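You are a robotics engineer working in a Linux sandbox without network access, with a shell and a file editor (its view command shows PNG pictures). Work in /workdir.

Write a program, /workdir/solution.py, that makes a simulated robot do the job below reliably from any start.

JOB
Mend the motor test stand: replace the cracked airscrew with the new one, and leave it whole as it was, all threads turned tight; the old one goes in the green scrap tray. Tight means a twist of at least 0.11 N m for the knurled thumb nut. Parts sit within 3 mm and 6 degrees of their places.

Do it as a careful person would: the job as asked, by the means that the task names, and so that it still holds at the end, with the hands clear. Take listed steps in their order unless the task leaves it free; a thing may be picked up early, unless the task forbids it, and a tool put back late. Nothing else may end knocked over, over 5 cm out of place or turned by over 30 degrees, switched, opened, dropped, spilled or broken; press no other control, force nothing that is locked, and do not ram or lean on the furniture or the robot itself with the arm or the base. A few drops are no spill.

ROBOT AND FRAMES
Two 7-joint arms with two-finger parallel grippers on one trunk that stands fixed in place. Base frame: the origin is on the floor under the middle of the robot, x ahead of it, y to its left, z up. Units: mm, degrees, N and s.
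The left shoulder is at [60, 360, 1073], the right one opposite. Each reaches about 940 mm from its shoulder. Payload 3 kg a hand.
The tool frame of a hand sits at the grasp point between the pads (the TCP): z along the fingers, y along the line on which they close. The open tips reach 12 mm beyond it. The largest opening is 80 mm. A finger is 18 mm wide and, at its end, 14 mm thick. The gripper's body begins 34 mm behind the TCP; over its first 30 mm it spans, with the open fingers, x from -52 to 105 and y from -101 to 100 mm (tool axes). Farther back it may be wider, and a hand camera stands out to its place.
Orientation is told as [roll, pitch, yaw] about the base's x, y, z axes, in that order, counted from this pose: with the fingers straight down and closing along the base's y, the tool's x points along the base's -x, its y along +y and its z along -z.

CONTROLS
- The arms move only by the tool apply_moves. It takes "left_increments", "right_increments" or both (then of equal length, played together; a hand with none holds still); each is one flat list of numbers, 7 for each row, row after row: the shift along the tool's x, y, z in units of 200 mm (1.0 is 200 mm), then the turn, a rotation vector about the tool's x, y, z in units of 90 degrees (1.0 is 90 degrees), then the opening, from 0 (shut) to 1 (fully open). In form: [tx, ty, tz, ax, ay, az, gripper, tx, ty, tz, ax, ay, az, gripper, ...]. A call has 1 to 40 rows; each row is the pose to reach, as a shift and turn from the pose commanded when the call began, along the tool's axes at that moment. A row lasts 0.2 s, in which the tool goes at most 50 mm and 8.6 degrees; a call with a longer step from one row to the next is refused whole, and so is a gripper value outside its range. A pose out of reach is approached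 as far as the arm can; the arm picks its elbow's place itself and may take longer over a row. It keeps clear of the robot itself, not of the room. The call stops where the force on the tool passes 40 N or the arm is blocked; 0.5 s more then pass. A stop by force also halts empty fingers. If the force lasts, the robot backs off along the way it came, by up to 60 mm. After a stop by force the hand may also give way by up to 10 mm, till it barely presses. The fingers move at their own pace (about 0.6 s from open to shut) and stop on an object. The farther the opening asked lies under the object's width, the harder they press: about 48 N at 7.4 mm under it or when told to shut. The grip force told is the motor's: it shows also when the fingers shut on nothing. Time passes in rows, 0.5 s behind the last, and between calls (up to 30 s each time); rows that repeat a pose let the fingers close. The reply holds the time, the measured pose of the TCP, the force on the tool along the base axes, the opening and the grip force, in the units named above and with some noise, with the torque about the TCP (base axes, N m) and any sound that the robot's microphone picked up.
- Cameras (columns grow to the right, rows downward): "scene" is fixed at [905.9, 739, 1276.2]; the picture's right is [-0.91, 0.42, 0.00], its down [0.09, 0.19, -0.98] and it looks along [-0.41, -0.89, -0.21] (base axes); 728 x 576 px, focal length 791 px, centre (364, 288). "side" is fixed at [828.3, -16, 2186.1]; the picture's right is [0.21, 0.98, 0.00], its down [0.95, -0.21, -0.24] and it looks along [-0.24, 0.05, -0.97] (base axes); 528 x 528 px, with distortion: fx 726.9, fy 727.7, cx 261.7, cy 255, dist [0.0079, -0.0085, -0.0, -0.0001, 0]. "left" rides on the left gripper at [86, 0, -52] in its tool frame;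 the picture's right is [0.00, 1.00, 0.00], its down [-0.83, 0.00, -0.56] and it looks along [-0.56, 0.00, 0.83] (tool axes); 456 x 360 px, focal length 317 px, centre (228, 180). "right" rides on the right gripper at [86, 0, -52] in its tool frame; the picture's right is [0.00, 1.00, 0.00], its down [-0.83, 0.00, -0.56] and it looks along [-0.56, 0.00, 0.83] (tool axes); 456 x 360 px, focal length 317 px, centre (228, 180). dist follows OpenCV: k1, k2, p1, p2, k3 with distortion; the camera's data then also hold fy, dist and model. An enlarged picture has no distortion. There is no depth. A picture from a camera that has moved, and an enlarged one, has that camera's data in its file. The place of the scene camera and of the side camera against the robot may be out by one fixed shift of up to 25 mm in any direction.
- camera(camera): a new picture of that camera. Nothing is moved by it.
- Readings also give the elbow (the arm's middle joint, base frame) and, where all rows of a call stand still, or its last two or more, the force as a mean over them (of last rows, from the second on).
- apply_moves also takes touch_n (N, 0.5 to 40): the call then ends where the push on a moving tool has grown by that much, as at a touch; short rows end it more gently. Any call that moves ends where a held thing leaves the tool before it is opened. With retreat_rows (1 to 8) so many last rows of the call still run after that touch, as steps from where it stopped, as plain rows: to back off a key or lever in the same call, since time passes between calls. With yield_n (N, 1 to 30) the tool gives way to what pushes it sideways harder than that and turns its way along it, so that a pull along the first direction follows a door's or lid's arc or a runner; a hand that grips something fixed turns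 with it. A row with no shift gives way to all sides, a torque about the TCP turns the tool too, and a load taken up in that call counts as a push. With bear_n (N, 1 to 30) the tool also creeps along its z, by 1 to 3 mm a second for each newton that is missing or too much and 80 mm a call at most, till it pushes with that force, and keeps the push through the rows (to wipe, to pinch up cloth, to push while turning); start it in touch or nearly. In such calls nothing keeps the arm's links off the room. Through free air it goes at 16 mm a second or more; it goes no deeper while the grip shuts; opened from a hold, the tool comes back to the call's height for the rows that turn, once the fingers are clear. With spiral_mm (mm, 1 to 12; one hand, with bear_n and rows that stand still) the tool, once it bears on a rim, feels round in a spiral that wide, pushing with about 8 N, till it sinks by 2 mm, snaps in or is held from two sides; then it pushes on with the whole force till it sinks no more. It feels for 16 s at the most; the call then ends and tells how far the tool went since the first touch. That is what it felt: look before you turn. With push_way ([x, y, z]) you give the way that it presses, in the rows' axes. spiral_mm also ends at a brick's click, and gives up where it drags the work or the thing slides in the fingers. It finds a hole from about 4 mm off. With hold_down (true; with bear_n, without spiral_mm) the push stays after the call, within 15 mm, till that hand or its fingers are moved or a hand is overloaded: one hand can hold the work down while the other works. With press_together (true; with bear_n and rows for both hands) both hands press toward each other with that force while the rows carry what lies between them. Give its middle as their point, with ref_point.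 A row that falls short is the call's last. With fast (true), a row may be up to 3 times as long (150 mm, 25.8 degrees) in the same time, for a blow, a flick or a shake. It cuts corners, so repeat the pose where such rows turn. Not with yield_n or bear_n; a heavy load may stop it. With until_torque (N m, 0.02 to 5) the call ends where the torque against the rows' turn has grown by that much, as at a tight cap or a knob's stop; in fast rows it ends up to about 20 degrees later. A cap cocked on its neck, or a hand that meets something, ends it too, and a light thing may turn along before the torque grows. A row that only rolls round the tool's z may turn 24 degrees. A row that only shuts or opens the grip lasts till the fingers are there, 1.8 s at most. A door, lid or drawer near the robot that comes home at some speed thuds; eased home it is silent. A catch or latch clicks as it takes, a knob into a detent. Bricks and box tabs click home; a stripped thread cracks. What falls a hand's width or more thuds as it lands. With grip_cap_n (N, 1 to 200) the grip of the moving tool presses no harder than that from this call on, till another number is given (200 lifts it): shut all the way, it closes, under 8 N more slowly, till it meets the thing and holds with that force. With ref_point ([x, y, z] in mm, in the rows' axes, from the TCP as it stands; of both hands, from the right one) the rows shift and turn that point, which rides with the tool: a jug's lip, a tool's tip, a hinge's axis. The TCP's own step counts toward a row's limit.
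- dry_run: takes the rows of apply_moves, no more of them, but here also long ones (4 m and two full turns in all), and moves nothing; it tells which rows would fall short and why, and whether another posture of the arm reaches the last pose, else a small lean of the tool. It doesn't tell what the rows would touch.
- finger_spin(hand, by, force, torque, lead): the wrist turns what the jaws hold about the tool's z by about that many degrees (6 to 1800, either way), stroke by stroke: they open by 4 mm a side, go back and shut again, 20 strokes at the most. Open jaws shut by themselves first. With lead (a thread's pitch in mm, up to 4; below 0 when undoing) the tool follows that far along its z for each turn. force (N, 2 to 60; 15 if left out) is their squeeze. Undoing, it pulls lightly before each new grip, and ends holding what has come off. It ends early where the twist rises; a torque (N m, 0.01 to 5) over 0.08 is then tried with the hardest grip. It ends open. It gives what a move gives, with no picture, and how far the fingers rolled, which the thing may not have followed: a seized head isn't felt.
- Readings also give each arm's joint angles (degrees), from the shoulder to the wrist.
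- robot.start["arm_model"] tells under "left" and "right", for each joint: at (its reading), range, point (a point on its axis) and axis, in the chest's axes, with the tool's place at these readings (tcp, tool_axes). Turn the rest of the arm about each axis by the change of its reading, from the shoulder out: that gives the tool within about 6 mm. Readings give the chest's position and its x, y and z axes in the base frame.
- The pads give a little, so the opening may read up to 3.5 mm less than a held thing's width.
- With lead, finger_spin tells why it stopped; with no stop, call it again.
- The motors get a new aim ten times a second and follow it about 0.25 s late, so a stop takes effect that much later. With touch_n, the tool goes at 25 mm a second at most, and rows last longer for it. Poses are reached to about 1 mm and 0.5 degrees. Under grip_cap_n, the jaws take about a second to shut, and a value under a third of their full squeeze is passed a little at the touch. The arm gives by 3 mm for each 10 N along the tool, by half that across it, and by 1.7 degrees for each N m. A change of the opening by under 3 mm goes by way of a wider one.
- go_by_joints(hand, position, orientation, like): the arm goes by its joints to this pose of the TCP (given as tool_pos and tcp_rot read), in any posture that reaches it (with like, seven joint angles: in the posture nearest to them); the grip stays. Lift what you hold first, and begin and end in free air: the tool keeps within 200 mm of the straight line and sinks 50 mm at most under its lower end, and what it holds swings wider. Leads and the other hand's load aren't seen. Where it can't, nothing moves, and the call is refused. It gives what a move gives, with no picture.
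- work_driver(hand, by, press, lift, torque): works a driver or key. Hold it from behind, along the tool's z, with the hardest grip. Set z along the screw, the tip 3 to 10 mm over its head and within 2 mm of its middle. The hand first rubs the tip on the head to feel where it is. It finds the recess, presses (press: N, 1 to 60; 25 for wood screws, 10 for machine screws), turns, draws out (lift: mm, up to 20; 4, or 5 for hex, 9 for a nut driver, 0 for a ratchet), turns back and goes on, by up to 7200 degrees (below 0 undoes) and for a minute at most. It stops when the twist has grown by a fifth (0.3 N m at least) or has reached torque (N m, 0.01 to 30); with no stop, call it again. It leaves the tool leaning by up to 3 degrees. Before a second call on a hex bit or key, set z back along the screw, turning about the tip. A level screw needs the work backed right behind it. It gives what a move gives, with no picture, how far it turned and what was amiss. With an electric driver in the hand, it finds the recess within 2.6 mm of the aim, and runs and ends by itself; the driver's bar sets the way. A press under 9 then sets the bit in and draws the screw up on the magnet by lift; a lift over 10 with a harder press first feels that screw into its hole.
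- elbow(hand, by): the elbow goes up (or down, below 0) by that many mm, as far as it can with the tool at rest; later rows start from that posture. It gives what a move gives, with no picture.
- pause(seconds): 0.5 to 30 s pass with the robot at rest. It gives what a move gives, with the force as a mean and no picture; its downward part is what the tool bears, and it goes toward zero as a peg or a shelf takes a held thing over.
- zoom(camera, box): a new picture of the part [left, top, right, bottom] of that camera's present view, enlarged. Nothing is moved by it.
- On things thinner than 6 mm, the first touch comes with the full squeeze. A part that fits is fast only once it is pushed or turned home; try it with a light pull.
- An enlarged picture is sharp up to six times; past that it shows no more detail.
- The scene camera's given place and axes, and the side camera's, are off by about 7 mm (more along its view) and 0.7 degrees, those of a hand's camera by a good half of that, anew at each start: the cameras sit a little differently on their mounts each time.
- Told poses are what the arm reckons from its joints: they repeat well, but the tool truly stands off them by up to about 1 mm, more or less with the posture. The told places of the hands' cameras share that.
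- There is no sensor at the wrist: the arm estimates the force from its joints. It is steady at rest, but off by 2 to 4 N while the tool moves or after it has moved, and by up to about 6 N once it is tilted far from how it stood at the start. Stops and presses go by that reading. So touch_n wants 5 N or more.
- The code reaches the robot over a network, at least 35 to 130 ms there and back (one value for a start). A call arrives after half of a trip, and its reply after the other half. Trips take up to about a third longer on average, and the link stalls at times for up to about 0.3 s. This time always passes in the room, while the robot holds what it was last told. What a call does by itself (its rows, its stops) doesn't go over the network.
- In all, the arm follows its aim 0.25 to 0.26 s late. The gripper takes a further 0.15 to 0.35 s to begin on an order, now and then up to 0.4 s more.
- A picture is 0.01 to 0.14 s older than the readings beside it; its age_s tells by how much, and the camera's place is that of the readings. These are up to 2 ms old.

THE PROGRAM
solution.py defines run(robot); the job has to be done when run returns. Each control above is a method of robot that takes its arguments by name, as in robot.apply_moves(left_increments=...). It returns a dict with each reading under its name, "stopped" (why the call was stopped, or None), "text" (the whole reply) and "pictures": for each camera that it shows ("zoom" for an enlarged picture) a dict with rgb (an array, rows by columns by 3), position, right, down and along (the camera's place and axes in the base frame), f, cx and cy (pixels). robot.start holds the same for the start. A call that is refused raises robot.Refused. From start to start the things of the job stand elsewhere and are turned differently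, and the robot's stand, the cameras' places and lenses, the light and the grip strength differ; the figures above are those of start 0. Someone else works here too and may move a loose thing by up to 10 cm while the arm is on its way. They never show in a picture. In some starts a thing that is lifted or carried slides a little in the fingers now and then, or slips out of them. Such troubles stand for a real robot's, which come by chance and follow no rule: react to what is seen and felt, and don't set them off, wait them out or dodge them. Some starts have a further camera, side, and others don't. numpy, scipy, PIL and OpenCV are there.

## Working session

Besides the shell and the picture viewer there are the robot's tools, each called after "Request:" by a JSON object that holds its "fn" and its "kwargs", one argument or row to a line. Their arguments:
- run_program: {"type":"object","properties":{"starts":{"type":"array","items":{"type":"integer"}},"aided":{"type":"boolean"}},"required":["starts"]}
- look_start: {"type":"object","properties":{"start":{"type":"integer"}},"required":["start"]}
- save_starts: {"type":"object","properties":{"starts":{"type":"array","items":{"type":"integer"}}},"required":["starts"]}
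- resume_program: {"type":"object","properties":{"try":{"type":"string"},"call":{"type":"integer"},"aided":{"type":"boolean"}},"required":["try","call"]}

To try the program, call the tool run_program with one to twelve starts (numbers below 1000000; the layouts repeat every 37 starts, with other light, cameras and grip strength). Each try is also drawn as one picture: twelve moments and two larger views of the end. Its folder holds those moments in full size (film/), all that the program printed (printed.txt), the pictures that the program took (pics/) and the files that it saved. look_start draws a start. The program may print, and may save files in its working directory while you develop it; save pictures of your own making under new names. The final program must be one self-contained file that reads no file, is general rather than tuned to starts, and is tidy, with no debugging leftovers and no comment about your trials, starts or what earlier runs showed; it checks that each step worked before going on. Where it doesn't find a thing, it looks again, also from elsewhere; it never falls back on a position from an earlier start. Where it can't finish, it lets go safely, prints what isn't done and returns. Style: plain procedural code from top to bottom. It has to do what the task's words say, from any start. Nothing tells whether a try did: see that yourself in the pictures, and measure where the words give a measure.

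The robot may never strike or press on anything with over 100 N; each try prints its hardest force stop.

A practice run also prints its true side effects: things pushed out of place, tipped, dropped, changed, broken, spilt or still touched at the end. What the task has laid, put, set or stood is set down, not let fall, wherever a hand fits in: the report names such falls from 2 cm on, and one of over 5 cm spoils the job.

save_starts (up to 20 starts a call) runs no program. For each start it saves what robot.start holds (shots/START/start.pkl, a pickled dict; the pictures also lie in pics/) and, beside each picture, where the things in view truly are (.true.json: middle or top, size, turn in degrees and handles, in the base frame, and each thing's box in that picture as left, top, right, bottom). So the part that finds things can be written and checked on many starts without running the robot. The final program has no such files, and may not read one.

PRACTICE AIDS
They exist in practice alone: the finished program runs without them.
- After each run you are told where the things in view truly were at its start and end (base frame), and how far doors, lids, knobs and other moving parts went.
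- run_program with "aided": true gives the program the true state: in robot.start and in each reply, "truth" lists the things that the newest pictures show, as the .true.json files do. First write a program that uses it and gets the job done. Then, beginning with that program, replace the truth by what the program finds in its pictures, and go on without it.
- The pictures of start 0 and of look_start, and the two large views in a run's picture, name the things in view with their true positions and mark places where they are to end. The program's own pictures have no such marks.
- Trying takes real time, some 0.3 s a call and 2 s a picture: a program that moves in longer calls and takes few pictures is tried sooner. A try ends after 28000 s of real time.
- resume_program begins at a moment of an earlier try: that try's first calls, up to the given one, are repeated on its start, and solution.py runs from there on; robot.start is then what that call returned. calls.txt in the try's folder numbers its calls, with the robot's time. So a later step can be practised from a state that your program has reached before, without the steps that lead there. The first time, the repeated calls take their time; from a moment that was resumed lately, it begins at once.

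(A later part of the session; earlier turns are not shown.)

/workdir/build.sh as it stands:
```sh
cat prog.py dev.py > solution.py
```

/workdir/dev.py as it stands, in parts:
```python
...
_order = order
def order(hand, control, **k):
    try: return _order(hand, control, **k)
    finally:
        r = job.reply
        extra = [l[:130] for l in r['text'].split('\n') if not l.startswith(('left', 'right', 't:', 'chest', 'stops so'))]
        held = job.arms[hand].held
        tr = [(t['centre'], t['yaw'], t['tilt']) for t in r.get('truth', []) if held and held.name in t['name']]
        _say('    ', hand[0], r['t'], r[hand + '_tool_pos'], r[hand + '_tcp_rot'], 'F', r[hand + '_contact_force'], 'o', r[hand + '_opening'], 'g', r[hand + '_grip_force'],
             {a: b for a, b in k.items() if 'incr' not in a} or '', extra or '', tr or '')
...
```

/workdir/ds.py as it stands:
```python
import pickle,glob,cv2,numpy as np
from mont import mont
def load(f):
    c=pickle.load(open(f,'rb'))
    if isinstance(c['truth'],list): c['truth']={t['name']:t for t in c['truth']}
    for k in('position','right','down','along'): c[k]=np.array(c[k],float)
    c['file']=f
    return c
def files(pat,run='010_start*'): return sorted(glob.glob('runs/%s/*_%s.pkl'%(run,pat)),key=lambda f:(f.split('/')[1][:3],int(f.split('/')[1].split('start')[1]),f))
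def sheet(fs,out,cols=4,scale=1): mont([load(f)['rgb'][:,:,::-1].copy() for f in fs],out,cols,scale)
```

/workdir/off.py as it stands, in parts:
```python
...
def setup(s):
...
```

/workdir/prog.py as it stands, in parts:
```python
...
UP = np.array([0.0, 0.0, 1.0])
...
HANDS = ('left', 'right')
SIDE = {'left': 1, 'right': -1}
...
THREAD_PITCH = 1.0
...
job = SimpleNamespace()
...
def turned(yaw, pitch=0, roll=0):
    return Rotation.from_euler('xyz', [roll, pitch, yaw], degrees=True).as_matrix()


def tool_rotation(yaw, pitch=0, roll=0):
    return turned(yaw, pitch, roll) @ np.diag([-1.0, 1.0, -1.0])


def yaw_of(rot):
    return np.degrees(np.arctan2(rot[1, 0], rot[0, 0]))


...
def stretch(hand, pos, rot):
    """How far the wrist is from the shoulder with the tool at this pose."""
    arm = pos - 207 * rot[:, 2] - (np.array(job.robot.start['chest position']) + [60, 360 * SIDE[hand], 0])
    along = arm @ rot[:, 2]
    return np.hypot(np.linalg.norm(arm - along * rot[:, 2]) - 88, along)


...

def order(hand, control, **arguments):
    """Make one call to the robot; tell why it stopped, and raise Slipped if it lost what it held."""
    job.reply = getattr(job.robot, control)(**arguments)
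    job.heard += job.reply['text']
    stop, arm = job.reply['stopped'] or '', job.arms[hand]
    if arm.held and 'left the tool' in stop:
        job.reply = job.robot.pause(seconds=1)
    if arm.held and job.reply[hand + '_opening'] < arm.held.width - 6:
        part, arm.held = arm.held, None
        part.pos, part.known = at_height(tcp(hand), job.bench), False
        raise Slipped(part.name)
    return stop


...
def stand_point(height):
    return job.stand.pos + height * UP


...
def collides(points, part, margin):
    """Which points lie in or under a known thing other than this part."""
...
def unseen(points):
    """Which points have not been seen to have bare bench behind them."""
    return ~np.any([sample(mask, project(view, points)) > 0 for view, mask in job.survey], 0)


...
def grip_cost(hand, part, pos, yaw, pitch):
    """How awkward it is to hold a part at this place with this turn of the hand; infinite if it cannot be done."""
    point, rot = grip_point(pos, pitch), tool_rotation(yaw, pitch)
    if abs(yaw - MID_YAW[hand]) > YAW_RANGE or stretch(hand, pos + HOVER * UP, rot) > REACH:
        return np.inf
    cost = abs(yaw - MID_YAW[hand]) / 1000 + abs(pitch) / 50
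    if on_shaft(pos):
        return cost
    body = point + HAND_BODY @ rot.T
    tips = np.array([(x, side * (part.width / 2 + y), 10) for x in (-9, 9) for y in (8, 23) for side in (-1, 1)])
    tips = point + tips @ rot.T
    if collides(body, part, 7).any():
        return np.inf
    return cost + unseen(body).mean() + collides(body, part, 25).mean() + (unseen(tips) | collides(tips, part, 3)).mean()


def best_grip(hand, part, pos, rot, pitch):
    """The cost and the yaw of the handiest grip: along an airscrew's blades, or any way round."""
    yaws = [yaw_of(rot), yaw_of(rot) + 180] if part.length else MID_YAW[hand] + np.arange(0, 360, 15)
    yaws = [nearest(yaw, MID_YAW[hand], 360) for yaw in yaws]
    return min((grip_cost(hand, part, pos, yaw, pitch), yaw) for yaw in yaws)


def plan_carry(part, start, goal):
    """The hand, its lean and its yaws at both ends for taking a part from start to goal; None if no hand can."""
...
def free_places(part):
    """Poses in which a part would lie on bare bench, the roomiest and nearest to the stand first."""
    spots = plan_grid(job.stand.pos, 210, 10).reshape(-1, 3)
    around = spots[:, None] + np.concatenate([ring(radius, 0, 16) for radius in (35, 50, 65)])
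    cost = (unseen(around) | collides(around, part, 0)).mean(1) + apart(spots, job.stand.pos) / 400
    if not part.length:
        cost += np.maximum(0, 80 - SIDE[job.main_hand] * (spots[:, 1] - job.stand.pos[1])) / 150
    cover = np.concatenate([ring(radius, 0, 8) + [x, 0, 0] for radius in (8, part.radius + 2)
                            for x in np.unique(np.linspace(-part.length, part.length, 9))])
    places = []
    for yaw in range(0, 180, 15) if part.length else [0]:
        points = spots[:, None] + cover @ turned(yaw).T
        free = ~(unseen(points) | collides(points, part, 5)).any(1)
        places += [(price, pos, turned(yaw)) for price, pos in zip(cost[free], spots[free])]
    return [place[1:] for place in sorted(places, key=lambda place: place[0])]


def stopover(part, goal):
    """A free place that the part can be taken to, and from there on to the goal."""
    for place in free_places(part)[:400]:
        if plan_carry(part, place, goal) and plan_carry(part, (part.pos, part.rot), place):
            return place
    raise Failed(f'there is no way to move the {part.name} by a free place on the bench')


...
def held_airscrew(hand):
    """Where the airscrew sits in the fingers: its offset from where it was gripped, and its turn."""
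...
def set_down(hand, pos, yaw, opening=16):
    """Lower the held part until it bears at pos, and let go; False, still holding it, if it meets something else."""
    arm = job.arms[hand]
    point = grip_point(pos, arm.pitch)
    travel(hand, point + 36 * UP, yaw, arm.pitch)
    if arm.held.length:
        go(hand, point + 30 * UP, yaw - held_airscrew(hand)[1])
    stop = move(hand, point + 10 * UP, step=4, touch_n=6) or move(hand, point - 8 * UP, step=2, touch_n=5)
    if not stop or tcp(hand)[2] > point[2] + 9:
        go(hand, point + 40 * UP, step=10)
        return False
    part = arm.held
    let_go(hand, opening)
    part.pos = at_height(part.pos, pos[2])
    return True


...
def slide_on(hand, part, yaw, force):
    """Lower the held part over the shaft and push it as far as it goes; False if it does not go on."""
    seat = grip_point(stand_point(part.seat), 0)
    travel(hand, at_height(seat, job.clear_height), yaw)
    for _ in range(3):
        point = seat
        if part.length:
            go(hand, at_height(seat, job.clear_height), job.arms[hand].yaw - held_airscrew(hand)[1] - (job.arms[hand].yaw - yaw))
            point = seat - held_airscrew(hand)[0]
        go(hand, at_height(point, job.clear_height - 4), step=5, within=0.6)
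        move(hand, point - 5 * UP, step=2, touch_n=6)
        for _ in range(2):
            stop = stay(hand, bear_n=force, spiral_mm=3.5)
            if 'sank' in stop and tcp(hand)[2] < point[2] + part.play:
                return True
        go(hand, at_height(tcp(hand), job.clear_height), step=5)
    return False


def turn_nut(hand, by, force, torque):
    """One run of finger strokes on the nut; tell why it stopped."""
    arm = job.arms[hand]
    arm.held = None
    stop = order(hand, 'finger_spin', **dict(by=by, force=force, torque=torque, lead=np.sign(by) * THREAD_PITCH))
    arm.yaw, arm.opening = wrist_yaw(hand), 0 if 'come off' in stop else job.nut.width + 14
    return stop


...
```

```bash
cd /workdir && cat > o4.py <<'E'
from off import *
import json,glob,sys
cs=setup(8); o8=job.stand.pos.copy(); U=P.unseen
rng=np.random.default_rng(0)
for X,Y in [(760,55),(760,105),(760,155),(710,5),(710,55),(710,105),(710,205)]:
  for tx,ty,tyaw in [(-40,-210,10),(30,-250,-12),(96,-250,8),(96,-210,-15)]:
    o=np.array([X,Y,868.]); P.unseen=lambda p:U(p-o+o8)
    job.stand.pos=job.motor.pos=o; job.old.pos=stand_point(98); job.old.rot=turned(-65)
    job.new.pos=o+[-10,-135,17]; job.new.rot=np.eye(3); job.new.known=True
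    job.tray.pos=o+[tx,ty,0]; job.tray.rot=turned(tyaw); job.tray.known=True
    job.spinner.known=job.nut.known=False
    job.main_hand=min(HANDS, key=lambda h: stretch(h, stand_point(111), tool_rotation(0)) - 60 * SIDE[h])
    out=[o[:2],(job.tray.pos-o)[:2],round(yaw_of(job.tray.rot)),job.main_hand[0]]
    for part in (job.spinner,job.nut):
        for k,pl in enumerate(free_places(part)):
            g=best_grip(job.main_hand,part,*pl,0)
            if g[0]<np.inf: break
        part.pos=pl[0]; part.known=True; out.append((pl[0]-o)[:2])
    f=lambda pl:'%s p%d %d>%d c%.1f'%(pl.hand[0],pl.pitch,pl.pick_yaw,pl.put_yaw,pl.cost)
    t=time.time()
    for part,goal in ((job.old,(job.tray.pos+4*UP,job.tray.rot)),(job.new,(stand_point(98),turned(-65)))):
        pl=plan_carry(part,(part.pos,part.rot),goal)
        if not pl:
            try: so=stopover(part,goal)
            except Failed: out.append('FAILED'); continue
            out+=['[',f(plan_carry(part,(part.pos,part.rot),so)),(so[0]-o)[:2],round(yaw_of(so[1])),']']; pl=plan_carry(part,so,goal)
        out.append(f(pl)+' |'); part.pos,part.rot=goal
    print(*out,round(time.time()-t,1))
E
python3 o4.py; grep -h -o '"name": "green scrap tray", "top": [^]]*]' shots/{1,8,10,11,13,14,15,17,19,21,22,24,25,28,29,30,31,32,36}/pics/*.true.json | head
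```

```text
[760.  55.] [ -40. -210.] 10 l [-10. 130.] [-90. 110.] [ l p0 -65>-105 c0.3 [-110.  -60.] 75 ] r p0 75>10 c2.1 | [ r p0 0>75 c1.7 [-90. -60.] 75 ] l p0 -105>-65 c0.4 | 7.0
[760.  55.] [  30. -250.] -12 l [-10. 130.] [-90. 110.] [ l p0 -65>-105 c0.3 [-110.  -60.] 75 ] r p0 75>-12 c2.4 | [ r p0 0>75 c1.7 [-90. -60.] 75 ] l p0 -105>-65 c0.4 | 7.1
[760.  55.] [  96. -250.] 8 l [-10. 130.] [-90. 110.] [ l p0 -65>-105 c0.3 [-110.  -60.] 75 ] r p8 75>188 c2.8 | [ r p0 0>75 c1.7 [-90. -60.] 75 ] l p0 -105>-65 c0.4 | 7.1
[760.  55.] [  96. -210.] -15 l [-10. 130.] [-90. 110.] [ l p0 -65>-105 c0.3 [-110.  -60.] 75 ] r p14 75>165 c3.0 | [ r p0 0>75 c1.7 [-90. -60.] 75 ] l p0 -105>-65 c0.4 | 8.0
[760. 105.] [ -40. -210.] 10 l [-10. 130.] [-90. 110.] l p8 -65>-170 c1.6 | [ l p8 -180>-105 c1.6 [-90. -60.] 75 ] l p0 -105>-65 c0.4 | 3.1
[760. 105.] [  30. -250.] -12 l [-10. 130.] [-90. 110.] [ l p0 -65>-105 c0.3 [-110.  -60.] 75 ] r p0 75>-12 c2.4 | [ l p8 -180>-105 c1.6 [-90. -60.] 75 ] l p0 -105>-65 c0.4 | 6.7
[760. 105.] [  96. -250.] 8 l [-10. 130.] [-90. 110.] [ l p0 -65>-105 c0.3 [-110.  -60.] 75 ] r p14 75>188 c3.0 | [ l p8 -180>-105 c1.6 [-90. -60.] 75 ] l p0 -105>-65 c0.4 | 6.3
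[760. 105.] [  96. -210.] -15 l [-10. 130.] [-90. 110.] [ l p0 -65>-105 c0.3 [-110.  -70.] 75 ] r p19 75>165 c3.1 | [ l p8 -180>-105 c1.6 [-90. -60.] 75 ] l p0 -105>-65 c0.4 | 5.8
[760. 155.] [ -40. -210.] 10 l [-10. 130.] [-90. 110.] l p0 -65>10 c1.3 | l p0 0>-65 c0.9 | 0.0
[760. 155.] [  30. -250.] -12 l [-10. 130.] [-90. 110.] [ l p8 -65>-105 c0.7 [-100.  -50.] 75 ] l p24 -105>-192 c3.0 | l p0 0>-65 c0.9 | 2.7
[760. 155.] [  96. -250.] 8 l [-10. 130.] [-90. 110.] [ l p0 -65>-90 c0.5 [-120.  -90.] 90 ] r p19 90>188 c3.5 | l p0 0>-65 c0.9 | 3.1
[760. 155.] [  96. -210.] -15 l [-10. 130.] [-90. 110.] [ l p0 -65>-90 c0.5 [-120.  -90.] 90 ] r p24 90>165 c3.7 | l p0 0>-65 c0.9 | 3.1
[710.   5.] [ -40. -210.] 10 l [-10. 130.] [-90. 110.] r p0 115>10 c1.8 | r p0 0>115 c1.5 | 0.0
[710.   5.] [  30. -250.] -12 l [-10. 130.] [-90. 110.] r p0 115>-12 c2.2 | r p0 0>115 c1.5 | 0.0
[710.   5.] [  96. -250.] 8 l [-10. 130.] [-90. 110.] r p0 115>8 c2.2 | r p0 0>115 c1.5 | 0.0
[710.   5.] [  96. -210.] -15 l [-10. 130.] [-90. 110.] r p0 115>165 c2.2 | r p0 0>115 c1.5 | 0.0
[710.  55.] [ -40. -210.] 10 l [-10. 130.] [-90. 110.] l p8 -65>-170 c1.6 | l p0 0>-65 c0.9 | 0.0
[710.  55.] [  30. -250.] -12 l [-10. 130.] [-90. 110.] r p0 115>-12 c2.2 | l p0 0>-65 c0.9 | 0.0
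[710.  55.] [  96. -250.] 8 l [-10. 130.] [-90. 110.] r p0 115>8 c2.2 | l p0 0>-65 c0.9 | 0.0
[710.  55.] [  96. -210.] -15 l [-10. 130.] [-90. 110.] r p0 115>165 c2.2 | l p0 0>-65 c0.9 | 0.0
[710. 105.] [ -40. -210.] 10 l [-10. 130.] [-90. 110.] l p0 -65>10 c1.3 | l p0 0>-65 c0.9 | 0.0
[710. 105.] [  30. -250.] -12 l [-10. 130.] [-90. 110.] l p19 -65>-192 c2.5 | l p0 0>-65 c0.9 | 0.0
[710. 105.] [  96. -250.] 8 l [-10. 130.] [-90. 110.] [ l p0 -65>-105 c0.3 [-110.  -60.] 75 ] r p0 75>8 c2.4 | l p0 0>-65 c0.9 | 2.8
[710. 105.] [  96. -210.] -15 l [-10. 130.] [-90. 110.] [ l p0 -65>-105 c0.3 [-110.  -60.] 75 ] r p0 75>165 c2.4 | l p0 0>-65 c0.9 | 3.3
[710. 205.] [ -40. -210.] 10 l [-10. 130.] [-90. 110.] l p0 -65>10 c1.3 | l p0 0>-65 c0.9 | 0.0
[710. 205.] [  30. -250.] -12 l [-10. 130.] [-90. 110.] l p8 -65>-192 c2.1 | l p0 0>-65 c0.9 | 0.0
[710. 205.] [  96. -250.] 8 l [-10. 130.] [-90. 110.] l p24 -65>-172 c2.7 | l p0 0>-65 c0.9 | 0.0
[710. 205.] [  96. -210.] -15 l [-10. 130.] [-90. 110.] l p14 -65>-195 c2.2 | l p0 0>-65 c0.9 | 0.0
"name": "green scrap tray", "top": [783.0, -165.0, 872.0]
"name": "green scrap tray", "top": [783.0, -165.0, 872.0]
"name": "green scrap tray", "top": [783.0, -165.0, 872.0]
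"name": "green scrap tray", "top": [783.0, -165.0, 872.0]
"name": "green scrap tray", "top": [846.0, -54.0, 872.0]
"name": "green scrap tray", "top": [846.0, -54.0, 872.0]
"name": "green scrap tray", "top": [846.0, -54.0, 872.0]
"name": "green scrap tray", "top": [846.0, -54.0, 872.0]
"name": "green scrap tray", "top": [795.0, -86.0, 872.0]
"name": "green scrap tray", "top": [795.0, -86.0, 872.0]
```

```bash
cd /workdir && python3 - <<'E'
s=open('prog.py').read()
s=s.replace("""    return cost + unseen(body).mean() + collides(body, part, 25).mean() + (unseen(tips) | collides(tips, part, 3)).mean()
""","""    cramped = unseen(tips) | collides(tips, part, 3)
    return cost + 2 * unseen(body).mean() + collides(body, part, 25).mean() + cramped.mean()
""")
s=s.replace("""    return [place[1:] for place in sorted(places, key=lambda place: place[0])]
""","""    places.sort(key=lambda place: place[0])
    if not part.length:
        places = sorted(places[:60], key=lambda place: place[0] + best_grip(job.main_hand, part, *place[1:], 0)[0])
    return [place[1:] for place in places]
""")
s=s.replace("""job.arms[hand].yaw - held_airscrew(hand)[1] - (job.arms[hand].yaw - yaw))""","""yaw - held_airscrew(hand)[1])""")
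open('prog.py','w').write(s)
E
python3 off.py 2>&1 | grep -v "^    c" | cut -c1-150 | head -40; sh build.sh
```

```text
0 [610. 155. 868.] True [ -13.6 -135.6   18.1] True [  83.5 -234.2    0. ] 180 [  87. -233.   12.]
    spinner 0 [-90. 110.   0.] [  0.6 -35. ]
    thumb nut 0 [ 60. 120.   0.] [   0.6 -125. ]
    new airscrew namespace(cost=np.float64(0.6778048780487805), hand='left', pitch=0, pick_yaw=np.float64(0.0), put_yaw=np.float64(-65.0))
    time 2.8643064498901367
1 [710.  55. 868.] True [ -15.1 -135.8   20.4] True [  67.7 -221.7    0. ] 3 [  73. -220.   12.]
    spinner 0 [-80. 120.   0.] [  0.4 -50. ]
    thumb nut 0 [-30. 140.   0.] [  0.4 -95. ]
    new airscrew namespace(cost=np.float64(0.600885365832797), hand='left', pitch=0, pick_yaw=np.float64(-0.700000020861637), put_yaw=np.float64(-65.0
    time 2.510951042175293
2 [710.  55. 868.] True [ -11.9 -135.2   21.8] True [  32.9 -222.     0. ] -180 [  32. -223.   12.]
    spinner 0 [  0. 130.   0.] [  0.4 -80. ]
    thumb nut 0 [-80. 120.   0.] [  0.3 -50. ]
    new airscrew namespace(cost=np.float64(1.0683987804982356), hand='left', pitch=0, pick_yaw=np.float64(0.3500000104308185), put_yaw=np.float64(-65.
    time 2.6495890617370605
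3 [610. 105. 868.] True [ -14.  -134.3   20.3] True [  17.8 -204.3    0. ] 1 [  20. -207.   12.]
    spinner 0 [-30. 140.   0.] [  0.2 -95. ]
    thumb nut 0 [ 50. 130.   0.] [   0.5 -125. ]
    new airscrew namespace(cost=np.float64(1.491829268292683), hand='left', pitch=0, pick_yaw=np.float64(0.0), put_yaw=np.float64(-65.0))
    time 2.5072543621063232
5 [660.   5. 868.] True [ -13.6 -135.4   20.4] True [ -19.3 -235.9    0. ] 175 [ -18. -237.   12.]
    spinner 0 [  0. 130.   0.] [  0.3 -80. ]
    thumb nut 0 [-80. 120.   0.] [  0.3 -50. ]
    new airscrew namespace(cost=np.float64(0.7979268292682927), hand='left', pitch=0, pick_yaw=np.float64(-180.0), put_yaw=np.float64(-65.0))
    time 2.053337574005127
6 [710. 205. 868.] True [ -11.6 -137.4   21.9] True [  -4.2 -247.7    0. ] 177 [  -5. -246.   12.]
    spinner 0 [-100.   90.    0.] [  0.5 -20. ]
    thumb nut 0 [-60. 140.   0.] [  0.7 -80. ]
    new airscrew namespace(cost=np.float64(0.6774548780383497), hand='left', pitch=0, pick_yaw=np.float64(-0.3500000104308185), put_yaw=np.float64(-65
    time 1.933905839920044
8 [760. 155. 868.] True [ -12.8 -137.5   24.3] True [  91.  -217.6    0. ] -178 [  86. -209.   12.]
    spinner 0 [-100.   90.    0.] [  0.4 -20. ]
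    thumb nut 0 [-20. 140.   0.] [  0.7 -95. ]
    via [ -90. -210.    0.] 120 namespace(cost=np.float64(0.4928048780487805), hand='left', pitch=0, pick_yaw=np.float64(-65.0), put_yaw=np.float64(-6
    new airscrew namespace(cost=np.float64(1.0036743902334715), hand='left', pitch=0, pick_yaw=np.float64(-0.3500000104308185), put_yaw=np.float64(-65
    time 3.830515146255493
9 [710. 155. 868.] True [ -12.9 -134.8   19.6] True [  18.3 -221.5    0. ] 173 [  20. -223.   12.]
    spinner 0 [-100.   80.    0.] [ 0.4 -5. ]
    thumb nut 0 [-80. 130.   0.] [  0.5 -35. ]
    new airscrew namespace(cost=np.float64(1.464390243902439), hand='left', pitch=0, pick_yaw=np.float64(0.0), put_yaw=np.float64(-65.0))
```

Request:
{"fn": "run_program", "kwargs": {
  "starts": [0,1,7,8,15,18],
  "aided": true
}}

```text
start 0: the program ran to its end; ended at 80 s after 54 calls; force stops 0; side effects: none; picture: runs/011_start0/film.png
truly, at the start (base frame, mm): new airscrew middle [600.0, 20.0, 890.0], turned 0.0 degrees; spinner middle [610.0, 155.0, 998.0], turned -90.0 degrees; cracked airscrew middle [610.0, 155.0, 971.0], turned -65.0 degrees; green scrap tray top [697.0, -78.0, 872.0], turned -90.0 degrees; scrap tray middle [697.0, -78.0, 880.0], turned -90.0 degrees; speed controller board middle [790.0, 340.0, 882.0], turned -90.0 degrees; brass wool ball middle [770.0, 160.0, 888.0], turned -90.0 degrees
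truly, at the end (base frame, mm): new airscrew middle [600.0, 20.0, 890.0], turned 0.0 degrees; knurled thumb nut middle [610.0, 155.0, 984.0], turned -90.0 degrees; spinner middle [669.0, 274.0, 886.0], turned -140.0 degrees; cracked airscrew middle [610.0, 155.0, 971.0], turned -65.0 degrees; green scrap tray top [697.0, -78.0, 872.0], turned -90.0 degrees; nut driver middle [755.0, 470.0, 877.0], turned 180.0 degrees; speed controller board middle [790.0, 340.0, 882.0], turned -90.0 degrees
truly, parts that move: temperature dial turns from 0 (shut) to 240 (open) degrees: 0 at the start, 0 to 0 on the way, 0 at the end; fan rotor turns from 0 (shut) to 360 (open) degrees: 0 at the start, 0 to 0 on the way, 0 at the end; soldering station switch turns from -12 (shut) to 12 (open) degrees: -12 at the start, -12 to -12 on the way, -12 at the end; fume fan switch turns from -12 (shut) to 12 (open) degrees: -12 at the start, -12 to -12 on the way, -12 at the end
Stopped: no such hand. Not done: take the thumb nut off; lay the cracked airscrew in the scrap tray; fit the new airscrew; screw the thumb nut tight; push the spinner on.
t 80.0 real 113 views 16

start 1: the program ran to its end; ended at 80 s after 53 calls; force stops 0; side effects: none; picture: runs/011_start1/film.png
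truly, at the start (base frame, mm): new airscrew middle [700.0, -80.0, 890.0], turned 0.0 degrees; spinner middle [710.0, 55.0, 998.0], turned -90.0 degrees; cracked airscrew middle [710.0, 55.0, 971.0], turned -65.0 degrees; green scrap tray top [783.0, -165.0, 872.0], turned 95.0 degrees; stick cell middle [635.0, 260.0, 906.0], turned -90.0 degrees; stick cell middle [635.0, 292.0, 906.0], turned 0.0 degrees; stick cell middle [635.0, 324.0, 906.0], turned -90.0 degrees; stick cell middle [635.0, 356.0, 906.0], turned 90.0 degrees
truly, at the end (base frame, mm): new airscrew middle [700.0, -80.0, 890.0], turned 0.0 degrees; knurled thumb nut middle [710.0, 55.0, 984.0], turned -90.0 degrees; spinner middle [770.0, 175.0, 886.0], turned -135.0 degrees; cracked airscrew middle [710.0, 55.0, 971.0], turned -65.0 degrees; green scrap tray top [783.0, -165.0, 872.0], turned 95.0 degrees; stick cell middle [635.0, 420.0, 906.0], turned -90.0 degrees; stick cell middle [635.0, 388.0, 906.0], turned 0.0 degrees; field pack plug middle [635.0, 456.0, 900.0], turned -90.0 degrees; stick cell middle [635.0, 356.0, 906.0], turned 90.0 degrees; balance plug middle [635.0, 490.0, 897.0], turned -90.0 degrees; stick cell middle [635.0, 324.0, 906.0], turned -90.0 degrees; balance lead middle [636.0, 538.0, 894.0]; stick cell middle [635.0, 292.0, 906.0], turned 0.0 degrees; field pack lead middle [668.0, 486.0, 903.0]; stick cell middle [635.0, 260.0, 906.0], turned -90.0 degrees; field pack middle [765.0, 555.0, 882.0], turned 180.0 degrees
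truly, parts that move: fan rotor turns from 0 (shut) to 360 (open) degrees: 0 at the start, 0 to 0 on the way, 0 at the end
Stopped: no such hand. Not done: take the thumb nut off; lay the cracked airscrew in the scrap tray; fit the new airscrew; screw the thumb nut tight; push the spinner on.
t 79.5 real 114 views 16

start 7: the program ran to its end; ended at 85 s after 53 calls; force stops 0; side effects: none; picture: runs/011_start7/film.png
truly, at the start (base frame, mm): new airscrew middle [700.0, -30.0, 890.0], turned 0.0 degrees; spinner middle [710.0, 105.0, 998.0], turned -90.0 degrees; cracked airscrew middle [710.0, 105.0, 971.0], turned -65.0 degrees; green scrap tray top [710.0, -146.0, 872.0], turned -85.0 degrees; stick cell middle [635.0, 310.0, 906.0], turned -90.0 degrees; stick cell middle [635.0, 342.0, 906.0], turned 0.0 degrees; stick cell middle [635.0, 374.0, 906.0], turned -90.0 degrees; stick cell middle [635.0, 406.0, 906.0], turned 90.0 degrees; stick cell middle [635.0, 438.0, 906.0], turned 0.0 degrees; stick cell middle [635.0, 470.0, 906.0], turned -90.0 degrees; scrap tray middle [710.0, -146.0, 880.0], turned -85.0 degrees; field pack plug middle [635.0, 506.0, 900.0], turned -90.0 degrees; field pack lead middle [668.0, 536.0, 903.0]; speed controller board middle [890.0, 290.0, 882.0], turned -90.0 degrees; brass wool ball middle [870.0, 110.0, 888.0], turned -90.0 degrees
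truly, at the end (base frame, mm): new airscrew middle [700.0, -30.0, 890.0], turned 0.0 degrees; knurled thumb nut middle [710.0, 105.0, 984.0], turned -90.0 degrees; spinner middle [760.0, 215.0, 886.0], turned -151.0 degrees; cracked airscrew middle [710.0, 105.0, 971.0], turned -65.0 degrees; green scrap tray top [710.0, -146.0, 872.0], turned -85.0 degrees; stick cell middle [635.0, 438.0, 906.0], turned 0.0 degrees; stick cell middle [635.0, 406.0, 906.0], turned 90.0 degrees; stick cell middle [635.0, 470.0, 906.0], turned -90.0 degrees; stick cell middle [635.0, 374.0, 906.0], turned -90.0 degrees; stick cell middle [635.0, 342.0, 906.0], turned 0.0 degrees; stick cell middle [635.0, 310.0, 906.0], turned -90.0 degrees
truly, parts that move: temperature dial turns from 0 (shut) to 240 (open) degrees: 0 at the start, 0 to 0 on the way, 0 at the end
Stopped: no such hand. Not done: take the thumb nut off; lay the cracked airscrew in the scrap tray; fit the new airscrew; screw the thumb nut tight; push the spinner on.
t 85.4 real 107 views 16

start 8: the program ran to its end; ended at 83 s after 53 calls; force stops 0; side effects: none; picture: runs/011_start8/film.png
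truly, at the start (base frame, mm): new airscrew middle [750.0, 20.0, 890.0], turned 0.0 degrees; spinner middle [760.0, 155.0, 998.0], turned -90.0 degrees; cracked airscrew middle [760.0, 155.0, 971.0], turned -65.0 degrees; green scrap tray top [846.0, -54.0, 872.0], turned -89.0 degrees; stick cell middle [685.0, 360.0, 906.0], turned -90.0 degrees; stick cell middle [685.0, 392.0, 906.0], turned 0.0 degrees; stick cell middle [685.0, 424.0, 906.0], turned -90.0 degrees; stick cell middle [685.0, 456.0, 906.0], turned 90.0 degrees
truly, at the end (base frame, mm): new airscrew middle [750.0, 20.0, 890.0], turned 0.0 degrees; knurled thumb nut middle [760.0, 155.0, 984.0], turned -90.0 degrees; spinner middle [821.0, 275.0, 886.0], turned -136.0 degrees; cracked airscrew middle [760.0, 155.0, 971.0], turned -65.0 degrees; green scrap tray top [846.0, -54.0, 872.0], turned -89.0 degrees; stick cell middle [685.0, 424.0, 906.0], turned -90.0 degrees; stick cell middle [685.0, 456.0, 906.0], turned 90.0 degrees; stick cell middle [685.0, 392.0, 906.0], turned 0.0 degrees; stick cell middle [685.0, 488.0, 906.0], turned 0.0 degrees; stick cell middle [685.0, 360.0, 906.0], turned -90.0 degrees; stick cell middle [685.0, 520.0, 906.0], turned -90.0 degrees; field pack plug middle [685.0, 556.0, 900.0], turned -90.0 degrees; balance plug middle [685.0, 590.0, 897.0], turned -90.0 degrees; field pack lead middle [718.0, 586.0, 903.0]; balance lead middle [686.0, 638.0, 894.0]
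Stopped: no such hand. Not done: take the thumb nut off; lay the cracked airscrew in the scrap tray; fit the new airscrew; screw the thumb nut tight; push the spinner on.
t 83.0 real 114 views 16

start 15: the program ran to its end; ended at 84 s after 53 calls; force stops 0; side effects: none; picture: runs/011_start15/film.png
truly, at the start (base frame, mm): new airscrew middle [750.0, -80.0, 890.0], turned 0.0 degrees; spinner middle [760.0, 55.0, 998.0], turned -90.0 degrees; cracked airscrew middle [760.0, 55.0, 971.0], turned -65.0 degrees; green scrap tray top [740.0, -187.0, 872.0], turned -88.0 degrees; stick cell middle [685.0, 260.0, 906.0], turned -90.0 degrees; stick cell middle [685.0, 292.0, 906.0], turned 0.0 degrees; stick cell middle [685.0, 324.0, 906.0], turned -90.0 degrees; stick cell middle [685.0, 356.0, 906.0], turned 90.0 degrees; stick cell middle [685.0, 388.0, 906.0], turned 0.0 degrees
truly, at the end (base frame, mm): new airscrew middle [750.0, -80.0, 890.0], turned 0.0 degrees; knurled thumb nut middle [760.0, 55.0, 984.0], turned -90.0 degrees; spinner middle [820.0, 176.0, 886.0], turned -135.0 degrees; cracked airscrew middle [760.0, 55.0, 971.0], turned -65.0 degrees; green scrap tray top [740.0, -187.0, 872.0], turned -88.0 degrees; stick cell middle [685.0, 420.0, 906.0], turned -90.0 degrees; stick cell middle [685.0, 388.0, 906.0], turned 0.0 degrees; field pack plug middle [685.0, 456.0, 900.0], turned -90.0 degrees; stick cell middle [685.0, 356.0, 906.0], turned 90.0 degrees; balance plug middle [685.0, 490.0, 897.0], turned -90.0 degrees; stick cell middle [685.0, 324.0, 906.0], turned -90.0 degrees; balance lead middle [686.0, 538.0, 894.0]; stick cell middle [685.0, 292.0, 906.0], turned 0.0 degrees; field pack lead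 middle [718.0, 486.0, 903.0]; stick cell middle [685.0, 260.0, 906.0], turned -90.0 degrees
Stopped: no such hand. Not done: take the thumb nut off; lay the cracked airscrew in the scrap tray; fit the new airscrew; screw the thumb nut tight; push the spinner on.
t 84.2 real 117 views 16

start 18: the program ran to its end; ended at 84 s after 53 calls; force stops 0; side effects: none; picture: runs/011_start18/film.png
truly, at the start (base frame, mm): new airscrew middle [750.0, -30.0, 890.0], turned 0.0 degrees; spinner middle [760.0, 105.0, 998.0], turned -90.0 degrees; cracked airscrew middle [760.0, 105.0, 971.0], turned -65.0 degrees; green scrap tray top [749.0, -122.0, 872.0], turned -104.0 degrees; scrap tray middle [749.0, -122.0, 880.0], turned -104.0 degrees
truly, at the end (base frame, mm): new airscrew middle [750.0, -30.0, 890.0], turned 0.0 degrees; knurled thumb nut middle [760.0, 105.0, 984.0], turned -90.0 degrees; spinner middle [821.0, 225.0, 886.0], turned -136.0 degrees; cracked airscrew middle [760.0, 105.0, 971.0], turned -65.0 degrees; green scrap tray top [749.0, -122.0, 872.0], turned -104.0 degrees; stick cell middle [685.0, 374.0, 906.0], turned -90.0 degrees; stick cell middle [685.0, 342.0, 906.0], turned 0.0 degrees; stick cell middle [685.0, 310.0, 906.0], turned -90.0 degrees
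truly, parts that move: fan rotor turns from 0 (shut) to 360 (open) degrees: 0 at the start, 0 to 0 on the way, 0 at the end; fume fan switch turns from -12 (shut) to 12 (open) degrees: -12 at the start, -12 to -12 on the way, -12 at the end
Stopped: no such hand. Not done: take the thumb nut off; lay the cracked airscrew in the scrap tray; fit the new airscrew; screw the thumb nut tight; push the spinner on.
t 83.8 real 106 views 16
```

```bash
cd /workdir && python3 - <<'E'
s=open('prog.py').read()
s=s.replace("def order(hand, control, **arguments):","def order(hand, control, /, **arguments):")
s=s.replace("""    stop = order(hand, 'finger_spin', **dict(by=by, force=force, torque=torque, lead=np.sign(by) * THREAD_PITCH))""","""    stop = order(hand, 'finger_spin', hand=hand, by=by, force=force, torque=torque, lead=float(np.sign(by) * THREAD_PITCH))""")
open('prog.py','w').write(s)
s=open('dev.py').read()
s=s.replace("def order(hand, control, **k):","def order(hand, control, /, **k):")
open('dev.py','w').write(s)
E
sh build.sh; cut -c1-220 runs/011_start8/log.txt; grep -n "finger_spin" aided.py
```

```text
     r 2.2 [429.2, -429.8, 1270.2] [0.1, 0.0, 0.0] F [1.4, -0.2, 0.0] o 80.2 g 0.1   
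     l 3.8 [519.9, 109.4, 1199.6] [0.1, 0.0, -0.1] F [1.1, 0.5, -0.9] o 80.2 g 0.0   
     l 5.4 [519.8, 109.7, 1199.7] [0.1, 0.0, -0.1] F [0.7, 0.4, -0.8] o 58.1 g 0.0   
   view 1 left
     l 7.2 [519.8, 109.7, 1199.7] [0.1, 0.0, -0.1] F [0.9, 0.0, -0.9] o 44.1 g 0.1   
   view 2 left
  < calibrate_camera left -> None
   view 3 left
  < fit_part view3 spinner [802.2 394.4 889.8] R(0.0,1.00) 6 146.80 -> ([825.8 423.2 863.6],R(0.0,1.00),0.15)
  < fit_part view3 spinner [ 703.2  146.2 1018.7] R(0.0,1.00) 6 89.10 -> ([772.5 155.5 967.8],R(0.0,1.00),0.57)
  < colour_share view3 spinner [772.5 155.5 967.8] R(0.0,1.00) -> 1.0
     l 10.1 [772.8, 156.5, 1048.6] [-0.1, 0.0, 25.0] F [0.4, -0.5, 0.0] o 44.1 g 0.0   
     l 11.1 [771.8, 155.6, 1050.5] [-0.1, -0.1, 24.9] F [0.3, 0.3, -1.1] o 44.1 g 0.0   
   view 4 left
  < fit_part view4 spinner [772.5 155.5 967.8] R(0.0,1.00) 12 25 -> ([759.6 153.7 978.4],R(0.0,1.00),0.74)
     l 14.4 [760.3, 153.4, 1050.5] [0.1, 0.1, -64.6] F [0.2, 0.2, -0.7] o 44.1 g 0.0   
   view 5 left
  < fit_part view5 spinner [759.6 153.7 978.4] R(0.0,1.00) 6 10 -> ([759.1 155.1 980.3],R(0.0,1.00),0.70)
     l 18.0 [759.4, 155.0, 1050.4] [-0.2, -0.1, -155.1] F [-0.1, 0.6, -0.2] o 44.1 g 0.0   
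   view 6 left
  < fit_part view6 spinner [759.1 155.1 980.3] R(0.0,1.00) 6 10 -> ([760.1 154.4 978.9],R(0.0,1.00),0.74)
     l 20.9 [783.6, 421.9, 1147.1] [0.0, -0.4, -100.2] F [-0.2, 0.7, -0.1] o 44.1 g 0.0   
   view 7 left
   view 8 left
     l 24.8 [620.5, 214.1, 1146.5] [0.0, 0.0, 0.3] F [0.5, -0.4, -0.1] o 44.1 g 0.0   
   view 9 left
   view 10 left
     l 27.6 [430.8, 430.5, 1120.8] [0.2, 0.0, 0.1] F [1.3, -0.8, 0.3] o 44.1 g 0.0   
     r 31.4 [620.6, 13.9, 1147.0] [0.0, 0.0, 0.0] F [1.2, -1.7, -0.2] o 80.2 g 0.0   
   view 11 right
     r 33.4 [620.6, 13.6, 1147.3] [0.0, 0.0, 0.0] F [-0.3, -1.7, -0.4] o 58.1 g 0.1   
   view 12 right
     r 35.3 [620.6, 13.6, 1147.3] [0.0, 0.0, 0.0] F [-0.8, -1.2, -0.7] o 44.1 g 0.0   
   view 13 right
  < calibrate_camera right -> None
   view 14 right
  < fit_part view14 new airscrew [759.7 154.  970.6] R(115.0,1.00) 6 25 -> ([763.7 152.6 965.2],R(115.0,1.00),0.46)
  < fit_part view14 new airscrew [760.1  17.9 876.6] R(0.0,1.00) 6 25 -> ([748.5  18.3 889.9],R(-0.4,1.00),0.71)
  < fit_part view14 new airscrew [820.1 -10.6 876.6] R(3.0,1.00) 6 25 -> ([828.  -10.9 868. ],R(3.4,1.00),0.33)
  < fit_part view14 new airscrew [839.6 -10.6 876.6] R(3.0,1.00) 6 25 -> ([879.9 -14.2 830.5],R(1.6,1.00),0.32)
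  < fit_part view14 new airscrew [1037.6  -19.6  876.6] R(90.0,1.00) 6 25 -> ([1092.   -22.5  842.1],R(99.4,1.00),0.32)
  < fit_part view14 new airscrew [1036.1   -1.6  876.6] R(93.0,1.00) 6 25 -> ([1061.4  -15.7  861.1],R(99.0,1.00),0.29)
  < fit_part view14 new airscrew [800.6 -10.6 876.6] R(3.0,1.00) 6 25 -> ([818.7 -10.7 870.8],R(3.4,1.00),0.31)
  < fit_part view14 new airscrew [886.1 -10.6 876.6] R(3.0,1.00) 6 25 -> ([916.3 -12.7 854.2],R(3.4,1.00),0.24)
  < fit_part view14 new airscrew [857.6 -12.1 876.6] R(3.0,1.00) 6 25 -> ([895.4 -14.  831.7],R(2.6,1.00),0.28)
  < spot view14 new airscrew -> True @[748.5  18.3 889.9] R(-0.4,1.00)
  < fit_part view14 scrap tray [843.4 -55.6 867.6] R(180.0,1.00) 10 0 -> ([850.9 -55.3 867.6],R(-179.5,1.00),0.52)
  < spot view14 scrap tray -> True @[850.9 -55.3 867.6] R(-179.5,1.00)
>> take_off_spinner
>> fetch spinner ([819.7 274.  867.6],R(0.0,1.00))
>> pick spinner {'cost': 0.04, 'hand': 'left', 'pitch': 0.0, 'pick_yaw': -65.0, 'put_yaw': -110.0}
     r 41.6 [429.3, -429.9, 1120.3] [0.1, 0.0, 0.0] F [1.2, -1.0, 0.2] o 44.1 g 0.1   
     l 45.0 [758.3, 152.3, 1049.7] [-0.2, -0.2, -65.4] F [-0.1, 1.2, 0.5] o 44.1 g 0.1   
     l 46.0 [759.9, 154.0, 1045.1] [0.2, 0.3, -64.9] F [-0.4, 0.4, 1.8] o 44.1 g 0.1   
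   view 15 left
  < fit_part view15 spinner [759.7 154.  978.6] R(0.0,1.00) 6 10 -> ([759.2 154.9 980.1],R(0.0,1.00),0.73)
  < colour_share view15 spinner [759.2 154.9 980.1] R(0.0,1.00) -> 0.9880837 @[759.7 154.  978.6] R(0.0,1.00)
  < confirm view15 spinner -> True @[759.8 153.7 978.6] R(0.0,1.00)
     l 48.0 [759.9, 153.9, 1045.0] [0.2, 0.3, -64.9] F [-0.2, 0.3, 1.5] o 44.8 g 0.1   
     l 49.3 [759.4, 154.3, 1021.9] [-0.1, -0.3, -64.9] F [-0.4, -0.8, 1.2] o 44.8 g 0.2   
     l 51.3 [760.0, 153.9, 992.2] [0.2, 0.3, -64.9] F [0.7, 0.3, 1.5] o 44.8 g 0.1 {'touch_n': 10}  
     l 53.5 [760.0, 153.9, 992.3] [0.2, 0.3, -64.8] F [0.6, 0.3, 0.7] o 27.0 g 39.4 {'grip_cap_n': 40}  
     l 55.5 [760.2, 153.6, 1017.7] [-0.2, 0.1, -65.4] F [0.2, 0.0, -0.1] o 27.0 g 39.8 {'grip_cap_n': 40} ['heard: pop'] [([760.0, 155.0, 1023.0], -91.0, 0)]
  < pick -> True @[759.8 153.7 978.6] R(0.0,1.00)
  < fetch -> {'cost': 0.04, 'hand': 'left', 'pitch': 0.0, 'pick_yaw': -65.0, 'put_yaw': -110.0} @[759.8 153.7 978.6] R(0.0,1.00)
>> set_down left [819.7 274.  867.6] -110.00
     l 57.5 [819.7, 273.9, 1018.6] [0.2, -0.1, -109.6] F [1.1, 0.0, 0.0] o 27.0 g 39.8   [([820.0, 275.0, 1024.0], -135.0, 0)]
     l 59.3 [819.1, 274.3, 916.8] [0.2, -0.1, -110.1] F [-0.1, 0.6, -0.3] o 27.0 g 39.4   [([819.0, 276.0, 922.0], -136.0, 0)]
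     l 61.5 [820.1, 274.1, 891.7] [-0.2, 0.1, -110.1] F [0.0, -0.6, 1.9] o 27.0 g 39.7 {'touch_n': 6}  [([821.0, 275.0, 897.0], -136.0, 0)]
     l 64.0 [820.6, 274.0, 881.3] [0.0, 0.2, -110.1] F [0.3, 0.1, 1.3] o 27.0 g 38.9 {'touch_n': 5} ["stopped in row 9 (left hand): the force on the tool changed by as much as was asked; the commanded pose now lies on th
     l 65.8 [820.5, 274.0, 881.3] [0.0, 0.2, -110.1] F [0.4, 0.4, 1.0] o 42.9 g 0.0   
     l 67.4 [819.9, 274.2, 932.7] [0.0, 0.2, -110.1] F [0.9, -0.7, -1.3] o 42.9 g 0.0   
  < set_down -> True
  < take_off_spinner -> True
>> take_off_nut
     l 69.2 [820.0, 274.6, 1018.9] [0.3, -0.1, -110.1] F [0.0, -0.9, 0.0] o 42.9 g 0.0   
     l 71.6 [760.2, 153.6, 1041.6] [-0.3, 0.2, -64.8] F [-0.6, 0.7, -0.6] o 42.9 g 0.1   
   view 16 left
  < fit_part view16 thumb nut [759.7 154.  976.6] R(0.0,1.00) 6 10 -> ([758.9 155.5 977.6],R(0.0,1.00),0.50)
  < colour_share view16 thumb nut [758.9 155.5 977.6] R(0.0,1.00) -> 0.90955245 @[759.7 154.  976.6] R(0.0,1.00)
  < confirm view16 thumb nut -> True @[759.3 154.7 976.6] R(0.0,1.00)
     l 73.5 [760.3, 154.3, 1041.6] [-0.1, -0.2, -64.8] F [-0.6, -0.9, -0.2] o 36.9 g 0.1   
     l 74.7 [759.7, 153.9, 1019.7] [-0.3, 0.3, -64.8] F [-0.2, -0.7, 1.3] o 36.9 g 0.1   
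     l 76.7 [759.4, 153.8, 990.4] [0.1, 0.1, -65.1] F [0.1, -0.6, 2.3] o 36.9 g 0.2 {'touch_n': 10}  
     l 78.1 [759.4, 153.8, 990.4] [0.1, 0.1, -65.1] F [-0.2, -0.9, 2.0] o 36.9 g 0.1 {'grip_cap_n': 200}  
     l 78.1 [759.4, 153.8, 990.4] [0.1, 0.1, -65.1] F [-0.2, -0.9, 2.0] o 36.9 g 0.1 {'by': -360, 'force': 30, 'torque': 0.4, 'lead': np.float64(-1.0)}  
     l 79.4 [759.4, 153.9, 1018.6] [0.1, 0.1, -65.1] F [0.7, 0.1, -1.2] o 36.9 g 0.2   
     l 83.0 [429.7, 430.2, 1086.8] [-0.3, -0.3, 0.2] F [0.0, -0.9, 0.5] o 36.9 g 0.1   
END [759.7 154.  867.6] 114.99999985098839 {'left': array([ 94.3,   0.3, -56.4]), 'right': array([ 91.3,   1.3, -59.6])}
42:    r=S.r.finger_spin(hand=h,**kw); note(r,h,'spin'); sync(h); return r
```

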